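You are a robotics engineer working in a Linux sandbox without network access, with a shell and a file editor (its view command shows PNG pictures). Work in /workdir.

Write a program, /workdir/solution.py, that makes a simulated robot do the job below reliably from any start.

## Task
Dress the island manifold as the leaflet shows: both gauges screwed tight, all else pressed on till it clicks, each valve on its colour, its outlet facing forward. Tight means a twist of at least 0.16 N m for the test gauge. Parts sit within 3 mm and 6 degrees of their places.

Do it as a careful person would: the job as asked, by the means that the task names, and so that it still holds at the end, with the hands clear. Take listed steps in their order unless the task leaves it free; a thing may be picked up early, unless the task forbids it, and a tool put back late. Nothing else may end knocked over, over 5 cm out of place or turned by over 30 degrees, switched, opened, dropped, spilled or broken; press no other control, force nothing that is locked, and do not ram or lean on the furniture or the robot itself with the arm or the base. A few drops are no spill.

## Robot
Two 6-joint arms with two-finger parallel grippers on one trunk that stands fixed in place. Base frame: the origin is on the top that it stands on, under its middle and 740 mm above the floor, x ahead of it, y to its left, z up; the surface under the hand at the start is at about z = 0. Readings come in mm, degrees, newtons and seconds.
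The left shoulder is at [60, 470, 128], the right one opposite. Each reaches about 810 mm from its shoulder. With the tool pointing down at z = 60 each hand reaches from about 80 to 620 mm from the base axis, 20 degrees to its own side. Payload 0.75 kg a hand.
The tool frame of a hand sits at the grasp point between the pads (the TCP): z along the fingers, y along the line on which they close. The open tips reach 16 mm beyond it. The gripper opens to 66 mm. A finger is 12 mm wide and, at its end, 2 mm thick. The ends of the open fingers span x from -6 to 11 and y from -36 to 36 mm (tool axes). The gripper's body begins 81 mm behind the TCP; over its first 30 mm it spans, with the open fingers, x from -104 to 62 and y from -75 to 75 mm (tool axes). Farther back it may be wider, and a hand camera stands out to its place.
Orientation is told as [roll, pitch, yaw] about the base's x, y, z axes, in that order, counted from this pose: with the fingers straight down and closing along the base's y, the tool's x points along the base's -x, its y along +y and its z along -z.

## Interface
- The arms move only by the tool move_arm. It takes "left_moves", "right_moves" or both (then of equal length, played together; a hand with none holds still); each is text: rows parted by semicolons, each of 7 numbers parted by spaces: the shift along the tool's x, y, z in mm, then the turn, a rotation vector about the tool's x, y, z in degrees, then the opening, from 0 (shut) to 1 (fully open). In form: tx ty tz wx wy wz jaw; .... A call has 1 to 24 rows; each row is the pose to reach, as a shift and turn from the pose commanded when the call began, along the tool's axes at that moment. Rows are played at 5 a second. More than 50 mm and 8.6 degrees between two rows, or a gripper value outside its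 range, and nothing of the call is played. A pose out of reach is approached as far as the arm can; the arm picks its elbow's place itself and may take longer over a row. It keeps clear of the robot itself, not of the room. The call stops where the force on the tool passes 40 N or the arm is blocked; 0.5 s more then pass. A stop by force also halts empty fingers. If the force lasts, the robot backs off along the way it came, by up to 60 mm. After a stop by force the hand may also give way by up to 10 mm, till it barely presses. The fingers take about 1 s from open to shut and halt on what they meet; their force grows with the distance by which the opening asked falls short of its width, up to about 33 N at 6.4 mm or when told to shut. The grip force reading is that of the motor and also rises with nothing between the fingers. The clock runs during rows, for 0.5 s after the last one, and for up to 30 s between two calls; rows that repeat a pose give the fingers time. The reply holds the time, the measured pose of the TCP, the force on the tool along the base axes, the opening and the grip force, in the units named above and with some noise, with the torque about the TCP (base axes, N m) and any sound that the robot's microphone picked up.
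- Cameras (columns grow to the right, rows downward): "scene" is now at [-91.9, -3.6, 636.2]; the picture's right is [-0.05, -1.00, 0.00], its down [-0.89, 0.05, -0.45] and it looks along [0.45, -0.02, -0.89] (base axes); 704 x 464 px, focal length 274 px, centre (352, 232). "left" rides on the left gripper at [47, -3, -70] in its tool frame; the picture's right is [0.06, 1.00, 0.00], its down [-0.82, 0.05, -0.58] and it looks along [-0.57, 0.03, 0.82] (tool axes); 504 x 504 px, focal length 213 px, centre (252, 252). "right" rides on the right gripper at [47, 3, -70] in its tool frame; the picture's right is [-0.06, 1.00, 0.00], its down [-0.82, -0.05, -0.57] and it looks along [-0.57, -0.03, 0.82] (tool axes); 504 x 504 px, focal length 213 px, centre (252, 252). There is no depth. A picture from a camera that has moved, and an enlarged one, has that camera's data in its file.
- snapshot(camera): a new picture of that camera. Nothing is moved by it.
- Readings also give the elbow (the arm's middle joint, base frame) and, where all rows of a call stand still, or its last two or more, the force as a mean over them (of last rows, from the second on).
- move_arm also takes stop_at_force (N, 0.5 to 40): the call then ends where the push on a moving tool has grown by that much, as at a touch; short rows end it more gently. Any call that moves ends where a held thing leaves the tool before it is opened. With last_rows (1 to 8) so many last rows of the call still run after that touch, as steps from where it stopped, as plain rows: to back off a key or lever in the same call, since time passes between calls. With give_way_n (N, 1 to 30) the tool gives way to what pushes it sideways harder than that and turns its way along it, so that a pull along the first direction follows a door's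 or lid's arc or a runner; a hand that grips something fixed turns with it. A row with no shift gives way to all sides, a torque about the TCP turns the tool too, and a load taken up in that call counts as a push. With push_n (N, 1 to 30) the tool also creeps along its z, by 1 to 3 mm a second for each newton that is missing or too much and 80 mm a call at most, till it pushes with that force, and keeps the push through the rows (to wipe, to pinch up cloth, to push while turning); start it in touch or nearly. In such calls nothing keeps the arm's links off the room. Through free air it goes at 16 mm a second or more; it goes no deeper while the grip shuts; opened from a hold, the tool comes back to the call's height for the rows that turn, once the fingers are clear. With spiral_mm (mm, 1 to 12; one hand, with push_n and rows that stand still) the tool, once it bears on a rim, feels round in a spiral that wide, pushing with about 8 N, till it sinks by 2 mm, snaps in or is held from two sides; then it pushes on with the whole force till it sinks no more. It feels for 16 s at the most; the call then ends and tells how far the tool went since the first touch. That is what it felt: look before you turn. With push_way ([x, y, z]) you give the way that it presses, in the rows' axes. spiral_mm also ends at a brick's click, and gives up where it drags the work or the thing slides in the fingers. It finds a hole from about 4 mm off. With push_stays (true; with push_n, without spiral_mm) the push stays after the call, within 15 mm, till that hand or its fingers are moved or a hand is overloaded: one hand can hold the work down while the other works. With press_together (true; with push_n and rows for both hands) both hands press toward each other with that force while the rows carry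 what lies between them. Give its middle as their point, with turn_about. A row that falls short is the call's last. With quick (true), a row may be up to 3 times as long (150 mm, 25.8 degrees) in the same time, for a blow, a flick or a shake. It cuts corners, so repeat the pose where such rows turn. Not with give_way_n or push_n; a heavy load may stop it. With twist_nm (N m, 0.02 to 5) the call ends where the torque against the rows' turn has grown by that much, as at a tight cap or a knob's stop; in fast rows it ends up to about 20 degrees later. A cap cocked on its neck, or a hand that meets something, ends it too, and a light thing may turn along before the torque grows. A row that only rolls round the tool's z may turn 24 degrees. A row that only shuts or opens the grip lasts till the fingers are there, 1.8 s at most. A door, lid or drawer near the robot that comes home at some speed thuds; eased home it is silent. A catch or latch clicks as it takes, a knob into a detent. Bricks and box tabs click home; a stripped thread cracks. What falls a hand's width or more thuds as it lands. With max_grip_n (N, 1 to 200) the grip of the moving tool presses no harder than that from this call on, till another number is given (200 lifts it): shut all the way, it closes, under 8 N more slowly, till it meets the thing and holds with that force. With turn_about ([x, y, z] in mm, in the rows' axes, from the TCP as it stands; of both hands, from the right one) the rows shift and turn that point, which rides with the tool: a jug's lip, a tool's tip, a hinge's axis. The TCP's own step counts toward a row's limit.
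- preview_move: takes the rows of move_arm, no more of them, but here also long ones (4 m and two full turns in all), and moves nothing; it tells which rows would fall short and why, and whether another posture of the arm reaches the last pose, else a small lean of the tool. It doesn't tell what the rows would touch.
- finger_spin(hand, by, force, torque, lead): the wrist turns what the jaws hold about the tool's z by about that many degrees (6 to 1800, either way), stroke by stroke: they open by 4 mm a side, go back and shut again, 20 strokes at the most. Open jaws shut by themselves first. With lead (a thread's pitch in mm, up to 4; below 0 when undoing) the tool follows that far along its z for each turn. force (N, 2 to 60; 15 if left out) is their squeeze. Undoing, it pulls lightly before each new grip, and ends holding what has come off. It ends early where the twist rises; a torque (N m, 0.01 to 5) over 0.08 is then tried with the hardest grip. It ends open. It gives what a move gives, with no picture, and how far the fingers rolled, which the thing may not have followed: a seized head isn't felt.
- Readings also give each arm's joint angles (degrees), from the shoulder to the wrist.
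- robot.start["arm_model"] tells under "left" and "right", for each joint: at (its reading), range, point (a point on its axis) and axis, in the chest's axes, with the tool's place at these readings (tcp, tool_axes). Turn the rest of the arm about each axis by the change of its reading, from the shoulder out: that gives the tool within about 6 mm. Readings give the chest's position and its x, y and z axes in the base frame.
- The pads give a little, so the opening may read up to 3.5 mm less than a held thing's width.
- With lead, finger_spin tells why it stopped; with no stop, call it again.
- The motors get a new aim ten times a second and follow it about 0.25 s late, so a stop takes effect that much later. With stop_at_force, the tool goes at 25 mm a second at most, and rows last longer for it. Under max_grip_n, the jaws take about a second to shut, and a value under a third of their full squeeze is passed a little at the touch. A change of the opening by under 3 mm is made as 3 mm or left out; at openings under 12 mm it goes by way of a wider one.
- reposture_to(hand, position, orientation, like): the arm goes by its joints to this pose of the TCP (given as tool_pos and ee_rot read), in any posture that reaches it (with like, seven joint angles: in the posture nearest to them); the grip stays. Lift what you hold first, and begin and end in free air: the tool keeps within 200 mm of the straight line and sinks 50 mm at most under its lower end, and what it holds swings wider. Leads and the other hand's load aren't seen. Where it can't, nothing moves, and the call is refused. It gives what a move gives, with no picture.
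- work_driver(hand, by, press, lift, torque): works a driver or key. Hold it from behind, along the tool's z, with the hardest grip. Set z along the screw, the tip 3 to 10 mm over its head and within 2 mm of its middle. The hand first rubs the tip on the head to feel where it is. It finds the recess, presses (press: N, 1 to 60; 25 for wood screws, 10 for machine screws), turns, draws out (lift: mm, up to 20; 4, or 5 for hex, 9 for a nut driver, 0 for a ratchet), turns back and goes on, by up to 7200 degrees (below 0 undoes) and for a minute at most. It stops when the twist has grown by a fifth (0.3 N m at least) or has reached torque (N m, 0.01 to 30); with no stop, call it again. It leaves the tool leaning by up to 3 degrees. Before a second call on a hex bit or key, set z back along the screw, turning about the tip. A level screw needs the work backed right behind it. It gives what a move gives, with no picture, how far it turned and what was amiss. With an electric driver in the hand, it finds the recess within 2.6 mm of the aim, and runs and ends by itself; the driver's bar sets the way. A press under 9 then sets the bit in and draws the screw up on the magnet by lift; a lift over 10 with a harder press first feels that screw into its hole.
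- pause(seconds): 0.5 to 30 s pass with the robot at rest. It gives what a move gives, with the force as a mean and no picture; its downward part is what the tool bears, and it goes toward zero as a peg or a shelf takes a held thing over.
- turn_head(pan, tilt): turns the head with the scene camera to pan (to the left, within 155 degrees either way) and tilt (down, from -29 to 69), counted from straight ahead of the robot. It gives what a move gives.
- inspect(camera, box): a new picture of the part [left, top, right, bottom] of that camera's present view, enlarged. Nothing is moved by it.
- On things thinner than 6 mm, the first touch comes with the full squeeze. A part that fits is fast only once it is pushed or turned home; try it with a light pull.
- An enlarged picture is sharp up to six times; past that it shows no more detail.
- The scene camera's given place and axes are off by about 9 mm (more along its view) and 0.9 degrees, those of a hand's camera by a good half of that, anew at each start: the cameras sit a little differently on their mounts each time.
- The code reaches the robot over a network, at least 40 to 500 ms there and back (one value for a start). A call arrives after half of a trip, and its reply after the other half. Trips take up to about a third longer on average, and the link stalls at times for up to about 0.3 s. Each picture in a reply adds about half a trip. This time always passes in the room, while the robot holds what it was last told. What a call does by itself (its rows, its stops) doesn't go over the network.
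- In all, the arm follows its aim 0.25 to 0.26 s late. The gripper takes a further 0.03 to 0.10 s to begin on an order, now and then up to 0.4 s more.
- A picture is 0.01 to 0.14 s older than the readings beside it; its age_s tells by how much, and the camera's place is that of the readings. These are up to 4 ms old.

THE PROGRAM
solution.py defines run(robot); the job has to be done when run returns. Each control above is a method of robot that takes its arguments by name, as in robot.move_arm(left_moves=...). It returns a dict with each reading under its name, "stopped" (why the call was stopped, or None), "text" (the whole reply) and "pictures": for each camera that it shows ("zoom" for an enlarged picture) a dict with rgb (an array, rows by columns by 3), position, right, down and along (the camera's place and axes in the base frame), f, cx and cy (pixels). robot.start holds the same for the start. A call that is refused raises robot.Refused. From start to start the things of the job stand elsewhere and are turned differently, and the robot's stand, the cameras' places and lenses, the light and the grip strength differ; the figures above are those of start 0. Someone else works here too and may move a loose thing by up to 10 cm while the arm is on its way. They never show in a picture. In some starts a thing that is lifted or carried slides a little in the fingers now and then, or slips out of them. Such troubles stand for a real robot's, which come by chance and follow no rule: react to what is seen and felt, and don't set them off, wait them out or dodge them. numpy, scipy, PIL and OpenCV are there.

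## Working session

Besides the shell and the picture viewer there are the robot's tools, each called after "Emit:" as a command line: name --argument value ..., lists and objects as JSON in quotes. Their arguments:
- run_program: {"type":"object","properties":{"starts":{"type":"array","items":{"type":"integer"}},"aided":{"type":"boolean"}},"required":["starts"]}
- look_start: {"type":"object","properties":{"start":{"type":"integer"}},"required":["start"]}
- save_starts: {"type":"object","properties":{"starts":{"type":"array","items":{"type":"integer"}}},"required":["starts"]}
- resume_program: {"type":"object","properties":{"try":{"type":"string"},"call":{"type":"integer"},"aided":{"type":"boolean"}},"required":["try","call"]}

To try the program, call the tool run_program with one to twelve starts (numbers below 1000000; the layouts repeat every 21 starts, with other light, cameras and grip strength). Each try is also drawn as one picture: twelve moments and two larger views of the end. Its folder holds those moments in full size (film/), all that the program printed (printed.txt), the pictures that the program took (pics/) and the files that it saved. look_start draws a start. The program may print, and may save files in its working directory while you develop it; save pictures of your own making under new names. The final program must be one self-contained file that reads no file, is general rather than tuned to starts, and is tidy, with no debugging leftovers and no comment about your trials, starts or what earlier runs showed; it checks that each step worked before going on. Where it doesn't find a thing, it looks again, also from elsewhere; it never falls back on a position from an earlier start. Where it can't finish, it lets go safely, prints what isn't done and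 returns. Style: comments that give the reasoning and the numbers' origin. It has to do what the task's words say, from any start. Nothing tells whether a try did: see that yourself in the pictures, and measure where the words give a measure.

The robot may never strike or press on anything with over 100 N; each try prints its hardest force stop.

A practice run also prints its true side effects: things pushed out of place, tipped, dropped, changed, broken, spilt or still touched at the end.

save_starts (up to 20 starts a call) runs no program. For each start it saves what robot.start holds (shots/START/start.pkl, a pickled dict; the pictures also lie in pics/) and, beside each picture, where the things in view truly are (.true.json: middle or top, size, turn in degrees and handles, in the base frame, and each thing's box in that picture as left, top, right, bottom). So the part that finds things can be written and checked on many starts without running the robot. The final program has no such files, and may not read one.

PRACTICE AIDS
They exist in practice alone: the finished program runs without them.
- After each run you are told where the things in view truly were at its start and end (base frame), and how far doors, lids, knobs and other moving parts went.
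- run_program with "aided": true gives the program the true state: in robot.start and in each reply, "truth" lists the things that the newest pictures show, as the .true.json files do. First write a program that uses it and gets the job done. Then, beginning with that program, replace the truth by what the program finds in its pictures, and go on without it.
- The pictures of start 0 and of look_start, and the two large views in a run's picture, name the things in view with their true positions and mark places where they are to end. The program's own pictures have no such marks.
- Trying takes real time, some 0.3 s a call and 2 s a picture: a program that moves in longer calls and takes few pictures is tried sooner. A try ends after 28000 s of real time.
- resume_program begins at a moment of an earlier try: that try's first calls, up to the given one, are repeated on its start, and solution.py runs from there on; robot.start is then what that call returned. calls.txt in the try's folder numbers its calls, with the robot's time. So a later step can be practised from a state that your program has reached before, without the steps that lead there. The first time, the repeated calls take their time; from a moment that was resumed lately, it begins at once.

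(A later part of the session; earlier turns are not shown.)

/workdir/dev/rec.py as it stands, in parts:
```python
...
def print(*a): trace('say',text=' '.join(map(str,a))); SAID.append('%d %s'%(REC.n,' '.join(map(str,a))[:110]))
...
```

Emit:
run_program --starts '[88,89,90,91,92,93,94,95,96,97,98,99]'

```text
start 88: the program ran to its end; ended at 3237 s after 1707 calls; force stops 0; side effects: none; picture: runs/038_start88/film.png
truly, at the start (base frame, mm): red banded valve middle [101.0, 79.0, 12.0], turned 158.0 degrees; red handwheel middle [64.0, -68.0, 10.0], turned -171.0 degrees; yellow banded valve middle [196.0, 475.0, 12.0], turned -137.0 degrees; red handwheel middle [432.0, -6.0, 10.0], turned 155.0 degrees; blue banded valve middle [169.0, 12.0, 12.0], turned -177.0 degrees; blue handwheel middle [158.0, -94.0, 10.0], turned 104.0 degrees; green banded valve middle [293.0, 352.0, 12.0], turned -12.0 degrees; blue handwheel middle [100.0, -268.0, 10.0], turned 56.0 degrees; white banded valve middle [135.0, 250.0, 12.0], turned -81.0 degrees; blue handwheel middle [401.0, -255.0, 10.0], turned 144.0 degrees; test gauge middle [304.0, -242.0, 25.0], turned -175.0 degrees; water hammer arrester middle [450.0, 127.0, 13.0], turned -81.0 degrees; red supply pipe middle [445.0, 335.0, 61.0], turned -104.0 degrees; test gauge middle [320.0, -327.0, 25.0], turned 7.0 degrees; water hammer arrester middle [366.0, -485.0, 13.0], turned 30.0 degrees; blue supply pipe middle [432.0, 280.0, 61.0], turned -104.0 degrees
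truly, at the end (base frame, mm): red banded valve middle [354.0, -25.0, 98.0], turned -90.0 degrees; red handwheel middle [361.0, -25.0, 128.0], turned 39.0 degrees; yellow banded valve middle [355.0, -85.0, 98.0], turned -89.0 degrees; red handwheel middle [362.0, -85.0, 128.0], turned 33.0 degrees; blue banded valve middle [271.0, -25.0, 98.0], turned -90.0 degrees; blue handwheel middle [278.0, -85.0, 128.0], turned -119.0 degrees; green banded valve middle [271.0, -85.0, 98.0], turned -89.0 degrees; blue handwheel middle [277.0, -146.0, 128.0], turned 86.0 degrees; white banded valve middle [270.0, -146.0, 98.0], turned -89.0 degrees; blue handwheel middle [278.0, -25.0, 128.0], turned 62.0 degrees; test gauge middle [362.0, 100.0, 91.0], turned 105.0 degrees; water hammer arrester middle [362.0, 35.0, 113.0], turned 162.0 degrees; red supply pipe middle [362.0, 160.0, 121.0], turned 78.0 degrees; test gauge middle [278.0, 100.0, 91.0], turned 39.0 degrees; water hammer arrester middle [278.0, 35.0, 113.0], turned 180.0 degrees; blue supply pipe middle [278.0, 160.0, 121.0], turned 122.0 degrees
front arrester: the right arm was stopped: stopped in row 5 (right hand): the held thing left the tool; the commanded pose is now the measured one
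front blue valve: the left arm was stopped: stopped in row 6 (left hand): the held thing left the tool; the commanded pose is now the measured one
The manifold is dressed.

start 89: the program ran to its end; ended at 1576 s after 950 calls; force stops 0; side effects: none; picture: runs/038_start89/film.png
truly, at the start (base frame, mm): red banded valve middle [326.0, 421.0, 12.0], turned 144.0 degrees; red handwheel middle [330.0, -271.0, 10.0], turned 33.0 degrees; yellow banded valve middle [176.0, 241.0, 12.0], turned 86.0 degrees; red handwheel middle [203.0, -133.0, 10.0], turned -136.0 degrees; blue banded valve middle [193.0, 464.0, 12.0], turned -71.0 degrees; blue handwheel middle [263.0, -266.0, 10.0], turned -101.0 degrees; green banded valve middle [80.0, 259.0, 12.0], turned -41.0 degrees; blue handwheel middle [432.0, -425.0, 10.0], turned 85.0 degrees; white banded valve middle [100.0, 85.0, 12.0], turned -106.0 degrees; blue handwheel middle [448.0, -212.0, 10.0], turned -108.0 degrees; test gauge middle [189.0, 51.0, 25.0], turned 93.0 degrees; water hammer arrester middle [522.0, 356.0, 13.0], turned -105.0 degrees; red supply pipe middle [408.0, 292.0, 61.0], turned -101.0 degrees; test gauge middle [246.0, -448.0, 25.0], turned 158.0 degrees; water hammer arrester middle [97.0, -335.0, 13.0], turned -24.0 degrees; blue supply pipe middle [397.0, 237.0, 61.0], turned -101.0 degrees
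truly, at the end (base frame, mm): red banded valve middle [354.0, -25.0, 98.0], turned -91.0 degrees; red handwheel middle [361.0, -26.0, 128.0], turned -43.0 degrees; yellow banded valve middle [355.0, -85.0, 98.0], turned -88.0 degrees; red handwheel middle [362.0, -86.0, 128.0], turned -41.0 degrees; blue banded valve middle [271.0, -25.0, 98.0], turned -89.0 degrees; blue handwheel middle [278.0, -85.0, 128.0], turned 100.0 degrees; green banded valve middle [271.0, -85.0, 98.0], turned -90.0 degrees; blue handwheel middle [278.0, -25.0, 128.0], turned -154.0 degrees; white banded valve middle [271.0, -145.0, 98.0], turned -90.0 degrees; blue handwheel middle [278.0, -146.0, 128.0], turned 31.0 degrees; test gauge middle [362.0, 100.0, 91.0], turned -31.0 degrees; water hammer arrester middle [362.0, 35.0, 113.0], turned -71.0 degrees; red supply pipe middle [362.0, 160.0, 121.0], turned -64.0 degrees; test gauge middle [278.0, 100.0, 91.0], turned -105.0 degrees; water hammer arrester middle [278.0, 35.0, 113.0], turned 121.0 degrees; blue supply pipe middle [278.0, 160.0, 121.0], turned 118.0 degrees
The manifold is dressed.

start 90: the program ran to its end; ended at 1878 s after 1040 calls; force stops 0; side effects: none; picture: runs/038_start90/film.png
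truly, at the start (base frame, mm): red banded valve middle [194.0, 249.0, 12.0], turned 63.0 degrees; red handwheel middle [147.0, -316.0, 10.0], turned -160.0 degrees; yellow banded valve middle [220.0, 119.0, 32.0], turned 47.0 degrees; red handwheel middle [255.0, -398.0, 10.0], turned 9.0 degrees; blue banded valve middle [436.0, 122.0, 12.0], turned 116.0 degrees; blue handwheel middle [196.0, -178.0, 10.0], turned -27.0 degrees; green banded valve middle [535.0, 263.0, 12.0], turned -172.0 degrees; blue handwheel middle [183.0, -404.0, 10.0], turned 77.0 degrees; white banded valve middle [200.0, 359.0, 12.0], turned 169.0 degrees; blue handwheel middle [139.0, -104.0, 10.0], turned -135.0 degrees; test gauge middle [438.0, -45.0, 25.0], turned 162.0 degrees; water hammer arrester middle [298.0, 250.0, 13.0], turned -30.0 degrees; red supply pipe middle [422.0, 355.0, 61.0], turned -69.0 degrees; test gauge middle [471.0, -284.0, 25.0], turned -164.0 degrees; water hammer arrester middle [296.0, -267.0, 13.0], turned 52.0 degrees; blue supply pipe middle [442.0, 303.0, 61.0], turned -69.0 degrees
truly, at the end (base frame, mm): red banded valve middle [355.0, -25.0, 98.0], turned -91.0 degrees; red handwheel middle [361.0, -85.0, 128.0], turned -25.0 degrees; yellow banded valve middle [354.0, -85.0, 98.0], turned -90.0 degrees; red handwheel middle [362.0, -26.0, 128.0], turned -174.0 degrees; blue banded valve middle [270.0, -26.0, 98.0], turned -90.0 degrees; blue handwheel middle [278.0, -85.0, 128.0], turned 100.0 degrees; green banded valve middle [271.0, -85.0, 98.0], turned -87.0 degrees; blue handwheel middle [278.0, -145.0, 128.0], turned -21.0 degrees; white banded valve middle [271.0, -145.0, 98.0], turned -92.0 degrees; blue handwheel middle [277.0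, -26.0, 128.0], turned -86.0 degrees; test gauge middle [362.0, 100.0, 91.0], turned -168.0 degrees; water hammer arrester middle [278.0, 35.0, 113.0], turned 171.0 degrees; red supply pipe middle [362.0, 160.0, 121.0], turned -107.0 degrees; test gauge middle [278.0, 100.0, 91.0], turned -105.0 degrees; water hammer arrester middle [362.0, 35.0, 113.0], turned 165.0 degrees; blue supply pipe middle [278.0, 160.0, 121.0], turned 153.0 degrees
front green valve: the right hand doesn't see the green valve in the other
front green valve: the right hand doesn't see the green valve in the other
front green valve: the right hand doesn't see the green valve in the other
front green valve: the right hand doesn't see the green valve in the other
front green valve: the right hand doesn't see the green valve in the other
front green valve: the right hand doesn't see the green valve in the other
The manifold is dressed.

start 91: the program ran to its end; ended at 1656 s after 1006 calls; force stops 0; side effects: none; picture: runs/038_start91/film.png
truly, at the start (base frame, mm): red banded valve middle [275.0, 244.0, 12.0], turned 60.0 degrees; red handwheel middle [407.0, -471.0, 10.0], turned 29.0 degrees; yellow banded valve middle [145.0, 67.0, 12.0], turned -95.0 degrees; red handwheel middle [487.0, -206.0, 10.0], turned -112.0 degrees; blue banded valve middle [38.0, 249.0, 12.0], turned -27.0 degrees; blue handwheel middle [308.0, -441.0, 10.0], turned 148.0 degrees; green banded valve middle [223.0, 505.0, 12.0], turned -110.0 degrees; blue handwheel middle [428.0, -186.0, 10.0], turned -9.0 degrees; white banded valve middle [558.0, 369.0, 12.0], turned 81.0 degrees; blue handwheel middle [390.0, -363.0, 10.0], turned -119.0 degrees; test gauge middle [78.0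, -96.0, 25.0], turned 32.0 degrees; water hammer arrester middle [400.0, 153.0, 13.0], turned 132.0 degrees; red supply pipe middle [384.0, 306.0, 61.0], turned -70.0 degrees; test gauge middle [395.0, -90.0, 25.0], turned 62.0 degrees; water hammer arrester middle [334.0, -291.0, 13.0], turned -88.0 degrees; blue supply pipe middle [403.0, 253.0, 61.0], turned -70.0 degrees
truly, at the end (base frame, mm): red banded valve middle [304.0, -25.0, 98.0], turned -90.0 degrees; red handwheel middle [311.0, -26.0, 128.0], turned 162.0 degrees; yellow banded valve middle [305.0, -85.0, 98.0], turned -90.0 degrees; red handwheel middle [312.0, -85.0, 128.0], turned -142.0 degrees; blue banded valve middle [221.0, -25.0, 98.0], turned -89.0 degrees; blue handwheel middle [228.0, -85.0, 128.0], turned -60.0 degrees; green banded valve middle [221.0, -85.0, 98.0], turned -92.0 degrees; blue handwheel middle [228.0, -145.0, 128.0], turned 75.0 degrees; white banded valve middle [221.0, -145.0, 98.0], turned -92.0 degrees; blue handwheel middle [228.0, -25.0, 128.0], turned 7.0 degrees; test gauge middle [312.0, 100.0, 91.0], turned -95.0 degrees; water hammer arrester middle [228.0, 35.0, 113.0], turned -126.0 degrees; red supply pipe middle [312.0, 160.0, 121.0], turned -113.0 degrees; test gauge middle [228.0, 100.0, 91.0], turned -56.0 degrees; water hammer arrester middle [312.0, 35.0, 113.0], turned -75.0 degrees; blue supply pipe middle [228.0, 160.0, 121.0], turned 171.0 degrees
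The manifold is dressed.

start 92: the program ran to its end; ended at 1669 s after 1001 calls; force stops 0; side effects: none; picture: runs/038_start92/film.png
truly, at the start (base frame, mm): red banded valve middle [311.0, 238.0, 12.0], turned -123.0 degrees; red handwheel middle [115.0, -155.0, 10.0], turned 24.0 degrees; yellow banded valve middle [177.0, 200.0, 12.0], turned -149.0 degrees; red handwheel middle [443.0, -30.0, 10.0], turned -1.0 degrees; blue banded valve middle [238.0, 410.0, 12.0], turned 124.0 degrees; blue handwheel middle [461.0, -420.0, 10.0], turned 34.0 degrees; green banded valve middle [492.0, 431.0, 12.0], turned 77.0 degrees; blue handwheel middle [205.0, -514.0, 10.0], turned 90.0 degrees; white banded valve middle [454.0, 112.0, 12.0], turned -156.0 degrees; blue handwheel middle [276.0, -276.0, 10.0], turned 132.0 degrees; test gauge middle [355.0, -328.0, 25.0], turned -89.0 degrees; water hammer arrester middle [446.0, 217.0, 13.0], turned 69.0 degrees; red supply pipe middle [355.0, 375.0, 61.0], turned -117.0 degrees; test gauge middle [128.0, -236.0, 25.0], turned 178.0 degrees; water hammer arrester middle [448.0, -193.0, 13.0], turned -68.0 degrees; blue supply pipe middle [329.0, 325.0, 61.0], turned -117.0 degrees
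truly, at the end (base frame, mm): red banded valve middle [355.0, -25.0, 98.0], turned -89.0 degrees; red handwheel middle [362.0, -25.0, 128.0], turned -117.0 degrees; yellow banded valve middle [354.0, -85.0, 98.0], turned -89.0 degrees; red handwheel middle [361.0, -86.0, 128.0], turned -77.0 degrees; blue banded valve middle [271.0, -25.0, 98.0], turned -90.0 degrees; blue handwheel middle [278.0, -25.0, 128.0], turned 155.0 degrees; green banded valve middle [271.0, -85.0, 98.0], turned -90.0 degrees; blue handwheel middle [278.0, -145.0, 128.0], turned -75.0 degrees; white banded valve middle [271.0, -145.0, 98.0], turned -90.0 degrees; blue handwheel middle [278.0, -85.0, 128.0], turned -123.0 degrees; test gauge middle [278.0, 100.0, 91.0], turned -72.0 degrees; water hammer arrester middle [278.0, 35.0, 113.0], turned -177.0 degrees; red supply pipe middle [362.0, 160.0, 121.0], turned 89.0 degrees; test gauge middle [362.0, 100.0, 91.0], turned 26.0 degrees; water hammer arrester middle [362.0, 35.0, 113.0], turned -78.0 degrees; blue supply pipe middle [278.0, 160.0, 121.0], turned 77.0 degrees
back red valve: the left arm was stopped: stopped in row 4 (left hand): the held thing left the tool; the commanded pose is now the measured one
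The manifold is dressed.

start 93: the program ran to its end; ended at 1915 s after 972 calls; force stops 0; side effects: none; picture: runs/038_start93/film.png
truly, at the start (base frame, mm): red banded valve middle [370.0, 243.0, 12.0], turned 175.0 degrees; red handwheel middle [238.0, -362.0, 10.0], turned -110.0 degrees; yellow banded valve middle [297.0, 459.0, 12.0], turned -66.0 degrees; red handwheel middle [435.0, -193.0, 10.0], turned -143.0 degrees; blue banded valve middle [265.0, 375.0, 12.0], turned 62.0 degrees; blue handwheel middle [115.0, -229.0, 10.0], turned -39.0 degrees; green banded valve middle [120.0, 170.0, 12.0], turned -154.0 degrees; blue handwheel middle [346.0, -449.0, 10.0], turned -8.0 degrees; white banded valve middle [442.0, 81.0, 12.0], turned 108.0 degrees; blue handwheel middle [125.0, -40.0, 10.0], turned -159.0 degrees; test gauge middle [532.0, -375.0, 25.0], turned -91.0 degrees; water hammer arrester middle [164.0, 310.0, 13.0], turned 98.0 degrees; red supply pipe middle [405.0, 391.0, 61.0], turned -54.0 degrees; test gauge middle [301.0, -260.0, 25.0], turned 158.0 degrees; water hammer arrester middle [459.0, -288.0, 13.0], turned 168.0 degrees; blue supply pipe middle [438.0, 346.0, 61.0], turned -54.0 degrees
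truly, at the end (base frame, mm): red banded valve middle [354.0, -25.0, 98.0], turned -89.0 degrees; red handwheel middle [361.0, -25.0, 128.0], turned 56.0 degrees; yellow banded valve middle [355.0, -85.0, 98.0], turned -90.0 degrees; red handwheel middle [362.0, -85.0, 128.0], turned 6.0 degrees; blue banded valve middle [271.0, -25.0, 98.0], turned -90.0 degrees; blue handwheel middle [277.0, -146.0, 128.0], turned 37.0 degrees; green banded valve middle [271.0, -85.0, 98.0], turned -91.0 degrees; blue handwheel middle [278.0, -85.0, 128.0], turned 142.0 degrees; white banded valve middle [270.0, -146.0, 98.0], turned -91.0 degrees; blue handwheel middle [278.0, -25.0, 128.0], turned 20.0 degrees; test gauge middle [362.0, 100.0, 91.0], turned -51.0 degrees; water hammer arrester middle [278.0, 35.0, 113.0], turned 147.0 degrees; red supply pipe middle [362.0, 160.0, 121.0], turned -107.0 degrees; test gauge middle [278.0, 100.0, 91.0], turned 90.0 degrees; water hammer arrester middle [362.0, 35.0, 113.0], turned -78.0 degrees; blue supply pipe middle [278.0, 160.0, 121.0], turned -55.0 degrees
The manifold is dressed.

start 94: the program ran to its end; ended at 1813 s after 935 calls; force stops 0; side effects: none; picture: runs/038_start94/film.png
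truly, at the start (base frame, mm): red banded valve middle [500.0, 213.0, 12.0], turned 66.0 degrees; red handwheel middle [82.0, -211.0, 10.0], turned -90.0 degrees; yellow banded valve middle [129.0, 234.0, 12.0], turned -165.0 degrees; red handwheel middle [199.0, -261.0, 10.0], turned -28.0 degrees; blue banded valve middle [247.0, 446.0, 12.0], turned 176.0 degrees; blue handwheel middle [9.0, -112.0, 10.0], turned 106.0 degrees; green banded valve middle [144.0, 23.0, 12.0], turned 106.0 degrees; blue handwheel middle [366.0, -330.0, 10.0], turned 154.0 degrees; white banded valve middle [325.0, 350.0, 12.0], turned -158.0 degrees; blue handwheel middle [142.0, -193.0, 10.0], turned 152.0 degrees; test gauge middle [284.0, -421.0, 25.0], turned 0.0 degrees; water hammer arrester middle [258.0, 180.0, 13.0], turned 173.0 degrees; red supply pipe middle [386.0, 266.0, 61.0], turned -121.0 degrees; test gauge middle [292.0, -275.0, 25.0], turned -149.0 degrees; water hammer arrester middle [248.0, -554.0, 13.0], turned -29.0 degrees; blue supply pipe middle [357.0, 217.0, 61.0], turned -121.0 degrees
truly, at the end (base frame, mm): red banded valve middle [305.0, -75.0, 98.0], turned -89.0 degrees; red handwheel middle [312.0, -75.0, 128.0], turned 60.0 degrees; yellow banded valve middle [305.0, -135.0, 98.0], turned -90.0 degrees; red handwheel middle [312.0, -135.0, 128.0], turned 4.0 degrees; blue banded valve middle [221.0, -75.0, 98.0], turned -90.0 degrees; blue handwheel middle [228.0, -135.0, 128.0], turned -178.0 degrees; green banded valve middle [221.0, -135.0, 98.0], turned -90.0 degrees; blue handwheel middle [228.0, -75.0, 128.0], turned -50.0 degrees; white banded valve middle [221.0, -195.0, 98.0], turned -88.0 degrees; blue handwheel middle [228.0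, -195.0, 128.0], turned -51.0 degrees; test gauge middle [228.0, 50.0, 91.0], turned -60.0 degrees; water hammer arrester middle [228.0, -15.0, 113.0], turned -95.0 degrees; red supply pipe middle [312.0, 110.0, 121.0], turned 84.0 degrees; test gauge middle [312.0, 50.0, 91.0], turned -18.0 degrees; water hammer arrester middle [312.0, -15.0, 113.0], turned -89.0 degrees; blue supply pipe middle [228.0, 110.0, 121.0], turned 91.0 degrees
The manifold is dressed.

start 95: the program ran to its end; ended at 1828 s after 964 calls; force stops 0; side effects: none; picture: runs/038_start95/film.png
truly, at the start (base frame, mm): red banded valve middle [283.0, 582.0, 12.0], turned 131.0 degrees; red handwheel middle [371.0, -273.0, 10.0], turned 80.0 degrees; yellow banded valve middle [419.0, 346.0, 12.0], turned 55.0 degrees; red handwheel middle [150.0, 74.0, 10.0], turned 136.0 degrees; blue banded valve middle [86.0, 167.0, 12.0], turned -37.0 degrees; blue handwheel middle [408.0, -199.0, 10.0], turned 58.0 degrees; green banded valve middle [424.0, 427.0, 12.0], turned 86.0 degrees; blue handwheel middle [526.0, -216.0, 10.0], turned 43.0 degrees; white banded valve middle [453.0, 177.0, 12.0], turned 24.0 degrees; blue handwheel middle [222.0, -176.0, 10.0], turned -31.0 degrees; test gauge middle [385.0, -457.0, 25.0], turned 178.0 degrees; water hammer arrester middle [435.0, 220.0, 47.0], turned 34.0 degrees; red supply pipe middle [306.0, 401.0, 61.0], turned -69.0 degrees; test gauge middle [84.0, -98.0, 25.0], turned 125.0 degrees; water hammer arrester middle [278.0, -355.0, 13.0], turned -159.0 degrees; blue supply pipe middle [326.0, 349.0, 61.0], turned -69.0 degrees
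truly, at the end (base frame, mm): red banded valve middle [355.0, 25.0, 98.0], turned -91.0 degrees; red handwheel middle [362.0, -35.0, 128.0], turned 1.0 degrees; yellow banded valve middle [355.0, -35.0, 98.0], turned -91.0 degrees; red handwheel middle [362.0, 25.0, 128.0], turned 60.0 degrees; blue banded valve middle [271.0, 25.0, 98.0], turned -90.0 degrees; blue handwheel middle [278.0, 25.0, 128.0], turned -4.0 degrees; green banded valve middle [271.0, -35.0, 98.0], turned -91.0 degrees; blue handwheel middle [278.0, -35.0, 128.0], turned -5.0 degrees; white banded valve middle [271.0, -95.0, 98.0], turned -90.0 degrees; blue handwheel middle [278.0, -95.0, 128.0], turned -165.0 degrees; test gauge middle [278.0, 150.0, 91.0], turned 102.0 degrees; water hammer arrester middle [362.0, 85.0, 113.0], turned 46.0 degrees; red supply pipe middle [362.0, 210.0, 121.0], turned -121.0 degrees; test gauge middle [362.0, 150.0, 91.0], turned 30.0 degrees; water hammer arrester middle [278.0, 85.0, 113.0], turned -163.0 degrees; blue supply pipe middle [278.0, 210.0, 121.0], turned -146.0 degrees
The manifold is dressed.

start 96: the program ran to its end; ended at 1922 s after 1091 calls; force stops 0; side effects: none; picture: runs/038_start96/film.png
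truly, at the start (base frame, mm): red banded valve middle [502.0, 466.0, 12.0], turned -91.0 degrees; red handwheel middle [452.0, -115.0, 10.0], turned -44.0 degrees; yellow banded valve middle [434.0, -36.0, 12.0], turned 120.0 degrees; red handwheel middle [208.0, 137.0, 10.0], turned -3.0 degrees; blue banded valve middle [255.0, 432.0, 12.0], turned 164.0 degrees; blue handwheel middle [224.0, -332.0, 10.0], turned -110.0 degrees; green banded valve middle [513.0, 335.0, 12.0], turned -33.0 degrees; blue handwheel middle [118.0, -328.0, 10.0], turned 53.0 degrees; white banded valve middle [259.0, 281.0, 12.0], turned -154.0 degrees; blue handwheel middle [403.0, -331.0, 10.0], turned -108.0 degrees; test gauge middle [528.0, -345.0, 25.0], turned 158.0 degrees; water hammer arrester middle [52.0, 225.0, 13.0], turned 71.0 degrees; red supply pipe middle [385.0, 394.0, 61.0], turned -82.0 degrees; test gauge middle [397.0, -219.0, 25.0], turned 108.0 degrees; water hammer arrester middle [312.0, -251.0, 13.0], turned 63.0 degrees; blue supply pipe middle [392.0, 338.0, 61.0], turned -82.0 degrees
truly, at the end (base frame, mm): red banded valve middle [354.0, -25.0, 98.0], turned -88.0 degrees; red handwheel middle [362.0, -85.0, 128.0], turned 91.0 degrees; yellow banded valve middle [355.0, -85.0, 98.0], turned -91.0 degrees; red handwheel middle [360.0, -25.0, 128.0], turned -93.0 degrees; blue banded valve middle [271.0, -25.0, 98.0], turned -89.0 degrees; blue handwheel middle [278.0, -85.0, 128.0], turned -5.0 degrees; green banded valve middle [271.0, -85.0, 98.0], turned -92.0 degrees; blue handwheel middle [278.0, -145.0, 128.0], turned 152.0 degrees; white banded valve middle [271.0, -145.0, 98.0], turned -90.0 degrees; blue handwheel middle [278.0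, -25.0, 128.0], turned 19.0 degrees; test gauge middle [278.0, 100.0, 91.0], turned -168.0 degrees; water hammer arrester middle [278.0, 35.0, 113.0], turned -89.0 degrees; red supply pipe middle [362.0, 160.0, 121.0], turned -127.0 degrees; test gauge middle [362.0, 100.0, 91.0], turned -52.0 degrees; water hammer arrester middle [362.0, 35.0, 113.0], turned 124.0 degrees; blue supply pipe middle [278.0, 160.0, 121.0], turned -96.0 degrees
The manifold is dressed.

start 97: the program ran to its end; ended at 1868 s after 932 calls; force stops 0; side effects: none; picture: runs/038_start97/film.png
truly, at the start (base frame, mm): red banded valve middle [590.0, 307.0, 12.0], turned -117.0 degrees; red handwheel middle [78.0, -186.0, 10.0], turned 164.0 degrees; yellow banded valve middle [440.0, 154.0, 12.0], turned 106.0 degrees; red handwheel middle [441.0, -93.0, 10.0], turned -69.0 degrees; blue banded valve middle [154.0, 268.0, 12.0], turned -4.0 degrees; blue handwheel middle [234.0, -339.0, 10.0], turned -178.0 degrees; green banded valve middle [136.0, 91.0, 12.0], turned 111.0 degrees; blue handwheel middle [280.0, -434.0, 10.0], turned 3.0 degrees; white banded valve middle [227.0, 534.0, 12.0], turned -21.0 degrees; blue handwheel middle [172.0, -17.0, 10.0], turned -169.0 degrees; test gauge middle [150.0, -169.0, 25.0], turned -16.0 degrees; water hammer arrester middle [498.0, 304.0, 13.0], turned 57.0 degrees; red supply pipe middle [366.0, 296.0, 61.0], turned -112.0 degrees; test gauge middle [296.0, -233.0, 25.0], turned 20.0 degrees; water hammer arrester middle [516.0, -270.0, 13.0], turned -112.0 degrees; blue supply pipe middle [344.0, 244.0, 61.0], turned -112.0 degrees
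truly, at the end (base frame, mm): red banded valve middle [355.0, -25.0, 98.0], turned -90.0 degrees; red handwheel middle [362.0, -25.0, 128.0], turned -113.0 degrees; yellow banded valve middle [355.0, -85.0, 98.0], turned -90.0 degrees; red handwheel middle [362.0, -85.0, 128.0], turned 60.0 degrees; blue banded valve middle [271.0, -25.0, 98.0], turned -89.0 degrees; blue handwheel middle [278.0, -85.0, 128.0], turned -56.0 degrees; green banded valve middle [271.0, -85.0, 98.0], turned -90.0 degrees; blue handwheel middle [278.0, -25.0, 128.0], turned 130.0 degrees; white banded valve middle [271.0, -145.0, 98.0], turned -90.0 degrees; blue handwheel middle [278.0, -145.0, 128.0], turned 10.0 degrees; test gauge middle [362.0, 100.0, 91.0], turned -74.0 degrees; water hammer arrester middle [278.0, 35.0, 113.0], turned 179.0 degrees; red supply pipe middle [362.0, 160.0, 121.0], turned 115.0 degrees; test gauge middle [278.0, 100.0, 91.0], turned 139.0 degrees; water hammer arrester middle [362.0, 35.0, 113.0], turned -86.0 degrees; blue supply pipe middle [278.0, 160.0, 121.0], turned 68.0 degrees
The manifold is dressed.

start 98: the program ran to its end; ended at 1950 s after 1000 calls; force stops 0; side effects: none; picture: runs/038_start98/film.png
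truly, at the start (base frame, mm): red banded valve middle [331.0, 583.0, 12.0], turned 135.0 degrees; red handwheel middle [125.0, -60.0, 10.0], turned -53.0 degrees; yellow banded valve middle [460.0, 498.0, 12.0], turned -38.0 degrees; red handwheel middle [332.0, -206.0, 10.0], turned -89.0 degrees; blue banded valve middle [235.0, 307.0, 12.0], turned 164.0 degrees; blue handwheel middle [483.0, -463.0, 10.0], turned 46.0 degrees; green banded valve middle [105.0, 215.0, 12.0], turned 100.0 degrees; blue handwheel middle [130.0, -127.0, 10.0], turned 7.0 degrees; white banded valve middle [412.0, 410.0, 12.0], turned 35.0 degrees; blue handwheel middle [164.0, 58.0, 10.0], turned 89.0 degrees; test gauge middle [393.0, -351.0, 25.0], turned -138.0 degrees; water hammer arrester middle [210.0, 526.0, 13.0], turned -164.0 degrees; red supply pipe middle [294.0, 453.0, 61.0], turned -71.0 degrees; test gauge middle [407.0, -260.0, 25.0], turned -53.0 degrees; water hammer arrester middle [281.0, -369.0, 13.0], turned -165.0 degrees; blue supply pipe middle [312.0, 400.0, 61.0], turned -71.0 degrees
truly, at the end (base frame, mm): red banded valve middle [355.0, 25.0, 98.0], turned -90.0 degrees; red handwheel middle [362.0, 25.0, 128.0], turned 19.0 degrees; yellow banded valve middle [354.0, -35.0, 98.0], turned -90.0 degrees; red handwheel middle [361.0, -35.0, 128.0], turned -165.0 degrees; blue banded valve middle [271.0, 25.0, 98.0], turned -90.0 degrees; blue handwheel middle [278.0, -35.0, 128.0], turned -52.0 degrees; green banded valve middle [271.0, -35.0, 98.0], turned -90.0 degrees; blue handwheel middle [278.0, -95.0, 128.0], turned 83.0 degrees; white banded valve middle [271.0, -95.0, 98.0], turned -92.0 degrees; blue handwheel middle [278.0, 25.0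, 128.0], turned 146.0 degrees; test gauge middle [278.0, 150.0, 91.0], turned 122.0 degrees; water hammer arrester middle [278.0, 85.0, 113.0], turned -75.0 degrees; red supply pipe middle [362.0, 210.0, 121.0], turned 71.0 degrees; test gauge middle [362.0, 150.0, 91.0], turned 37.0 degrees; water hammer arrester middle [362.0, 85.0, 113.0], turned 164.0 degrees; blue supply pipe middle [278.0, 210.0, 121.0], turned -168.0 degrees
front white valve: the left arm was stopped: stopped in row 5 (left hand): the held thing left the tool; the commanded pose is now the measured one
The manifold is dressed.

start 99: the program ran to its end; ended at 1897 s after 1032 calls; force stops 0; side effects: none; picture: runs/038_start99/film.png
truly, at the start (base frame, mm): red banded valve middle [384.0, 462.0, 12.0], turned 133.0 degrees; red handwheel middle [551.0, -348.0, 10.0], turned -178.0 degrees; yellow banded valve middle [201.0, 131.0, 12.0], turned 20.0 degrees; red handwheel middle [168.0, 41.0, 10.0], turned -49.0 degrees; blue banded valve middle [497.0, 335.0, 12.0], turned 88.0 degrees; blue handwheel middle [388.0, -327.0, 10.0], turned 28.0 degrees; green banded valve middle [119.0, 317.0, 12.0], turned 132.0 degrees; blue handwheel middle [288.0, -306.0, 10.0], turned 175.0 degrees; white banded valve middle [308.0, 385.0, 12.0], turned -15.0 degrees; blue handwheel middle [207.0, -214.0, 10.0], turned -119.0 degrees; test gauge middle [424.0, -236.0, 25.0], turned 79.0 degrees; water hammer arrester middle [288.0, 265.0, 13.0], turned 140.0 degrees; red supply pipe middle [394.0, 315.0, 61.0], turned -90.0 degrees; test gauge middle [256.0, -479.0, 25.0], turned 4.0 degrees; water hammer arrester middle [146.0, -336.0, 13.0], turned -23.0 degrees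; blue supply pipe middle [394.0, 259.0, 61.0], turned -90.0 degrees
truly, at the end (base frame, mm): red banded valve middle [355.0, -25.0, 98.0], turned -90.0 degrees; red handwheel middle [362.0, -26.0, 128.0], turned -179.0 degrees; yellow banded valve middle [355.0, -85.0, 98.0], turned -90.0 degrees; red handwheel middle [362.0, -85.0, 128.0], turned 117.0 degrees; blue banded valve middle [271.0, -25.0, 98.0], turned -90.0 degrees; blue handwheel middle [278.0, -25.0, 128.0], turned 156.0 degrees; green banded valve middle [271.0, -85.0, 98.0], turned -90.0 degrees; blue handwheel middle [278.0, -85.0, 128.0], turned -64.0 degrees; white banded valve middle [271.0, -145.0, 98.0], turned -90.0 degrees; blue handwheel middle [278.0, -145.0, 128.0], turned 5.0 degrees; test gauge middle [362.0, 100.0, 91.0], turned -177.0 degrees; water hammer arrester middle [278.0, 35.0, 113.0], turned 163.0 degrees; red supply pipe middle [362.0, 160.0, 121.0], turned -120.0 degrees; test gauge middle [278.0, 100.0, 91.0], turned 147.0 degrees; water hammer arrester middle [362.0, 35.0, 113.0], turned -77.0 degrees; blue supply pipe middle [278.0, 160.0, 121.0], turned 85.0 degrees
front white valve: the left arm was stopped: stopped in row 5 (left hand): the held thing left the tool; the commanded pose is now the measured one
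The manifold is dressed.
```

```bash
cd /workdir; md5sum solution.py final_v1.py; wc -l solution.py; ls runs | tail -15; ls runs/038_start90
```

```text
806676c68435a5ece51d8733523bc7cf  solution.py
806676c68435a5ece51d8733523bc7cf  final_v1.py
2601 solution.py
037_start76
037_start78
037_start81
038_start88
038_start89
038_start90
038_start91
038_start92
038_start93
038_start94
038_start95
038_start96
038_start97
038_start98
038_start99
calls.txt
film
film.png
pics
printed.txt
solution.py
```

```bash
cd /workdir; ls runs/038_start90/film; python3 -c "
from PIL import Image
import glob
for f in sorted(glob.glob('runs/038_start90/film/*')): print(f, Image.open(f).size)
print(Image.open('runs/038_start90/film.png').size)
"; cat runs/038_start90/printed.txt; echo ----; cat runs/038_start88/printed.txt
```

```text
00_0s.png
01_49s.png
02_120s.png
03_188s.png
04_295s.png
05_465s.png
06_639s.png
07_830s.png
08_1022s.png
09_1262s.png
10_1552s.png
11_1878s.png
runs/038_start90/film/00_0s.png (640, 400)
runs/038_start90/film/01_49s.png (640, 400)
runs/038_start90/film/02_120s.png (640, 400)
runs/038_start90/film/03_188s.png (640, 400)
runs/038_start90/film/04_295s.png (640, 400)
runs/038_start90/film/05_465s.png (640, 400)
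runs/038_start90/film/06_639s.png (640, 400)
runs/038_start90/film/07_830s.png (640, 400)
runs/038_start90/film/08_1022s.png (640, 400)
runs/038_start90/film/09_1262s.png (640, 400)
runs/038_start90/film/10_1552s.png (640, 400)
runs/038_start90/film/11_1878s.png (640, 400)
(1280, 1000)
front green valve: the right hand doesn't see the green valve in the other
front green valve: the right hand doesn't see the green valve in the other
front green valve: the right hand doesn't see the green valve in the other
front green valve: the right hand doesn't see the green valve in the other
front green valve: the right hand doesn't see the green valve in the other
front green valve: the right hand doesn't see the green valve in the other
The manifold is dressed.
----
front arrester: the right arm was stopped: stopped in row 5 (right hand): the held thing left the tool; the commanded pose is now the measured one
front blue valve: the left arm was stopped: stopped in row 6 (left hand): the held thing left the tool; the commanded pose is now the measured one
The manifold is dressed.
```

View /workdir/runs/038_start90/film.png

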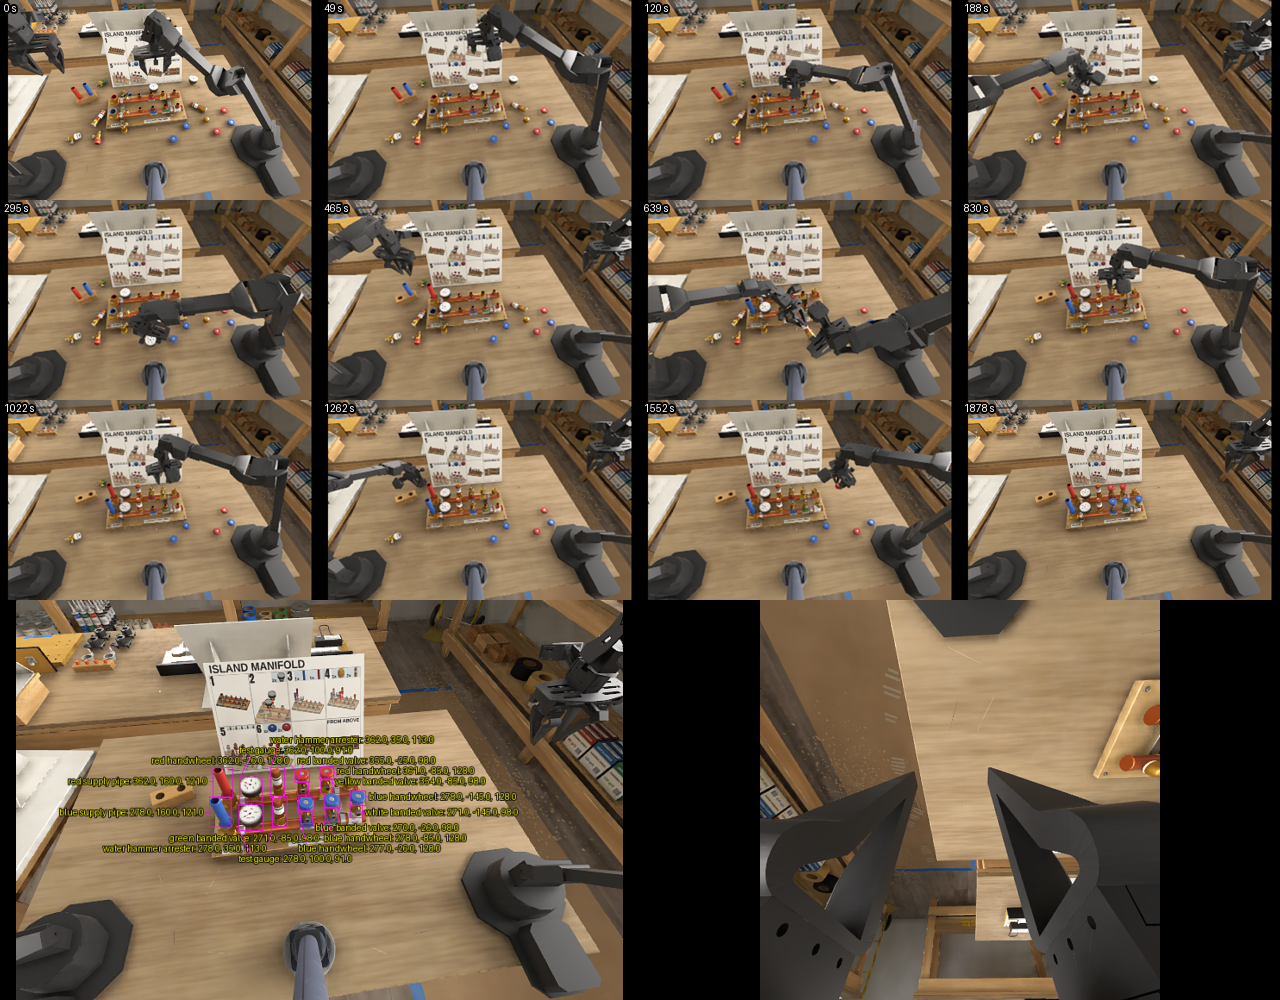

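```bash
cd /workdir; for s in 88 90 95; do ls runs/038_start$s/pics | grep png | tail -8; echo; tail -12 runs/038_start$s/calls.txt | cut -c1-200; done
```

```text
982_zoom.png
983_zoom.png
984_zoom.png
986_right.png
989_left.png
992_right.png
995_left.png
998_right.png

1696 3225.7 s inspect
1697 3226.7 s inspect
1698 3227.8 s inspect
1699 3228.6 s inspect
1700 3229.5 s inspect
1701 3230.5 s inspect
1702 3231.7 s inspect
1703 3232.9 s inspect
1704 3233.8 s inspect
1705 3234.6 s inspect
1706 3235.8 s inspect
1707 3236.8 s inspect
969_right.png
972_right.png
973_zoom.png
979_right.png
980_zoom.png
984_right.png
985_zoom.png
999_right.png

1029 1867.5 s inspect
1030 1868.5 s inspect
1031 1869.4 s inspect
1032 1870.2 s inspect
1033 1871.1 s inspect
1034 1871.9 s inspect
1035 1873.0 s inspect
1036 1874.2 s inspect
1037 1875.1 s inspect
1038 1876.0 s inspect
1039 1877.0 s inspect
1040 1878.0 s inspect
981_right.png
984_right.png
987_right.png
988_zoom.png
992_right.png
993_zoom.png
995_right.png
996_zoom.png

953 1816.5 s inspect
954 1817.4 s inspect
955 1818.6 s inspect
956 1819.5 s inspect
957 1820.3 s inspect
958 1821.3 s inspect
959 1822.6 s inspect
960 1823.9 s inspect
961 1824.7 s inspect
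962 1825.7 s inspect
963 1826.9 s inspect
964 1827.9 s inspect
```

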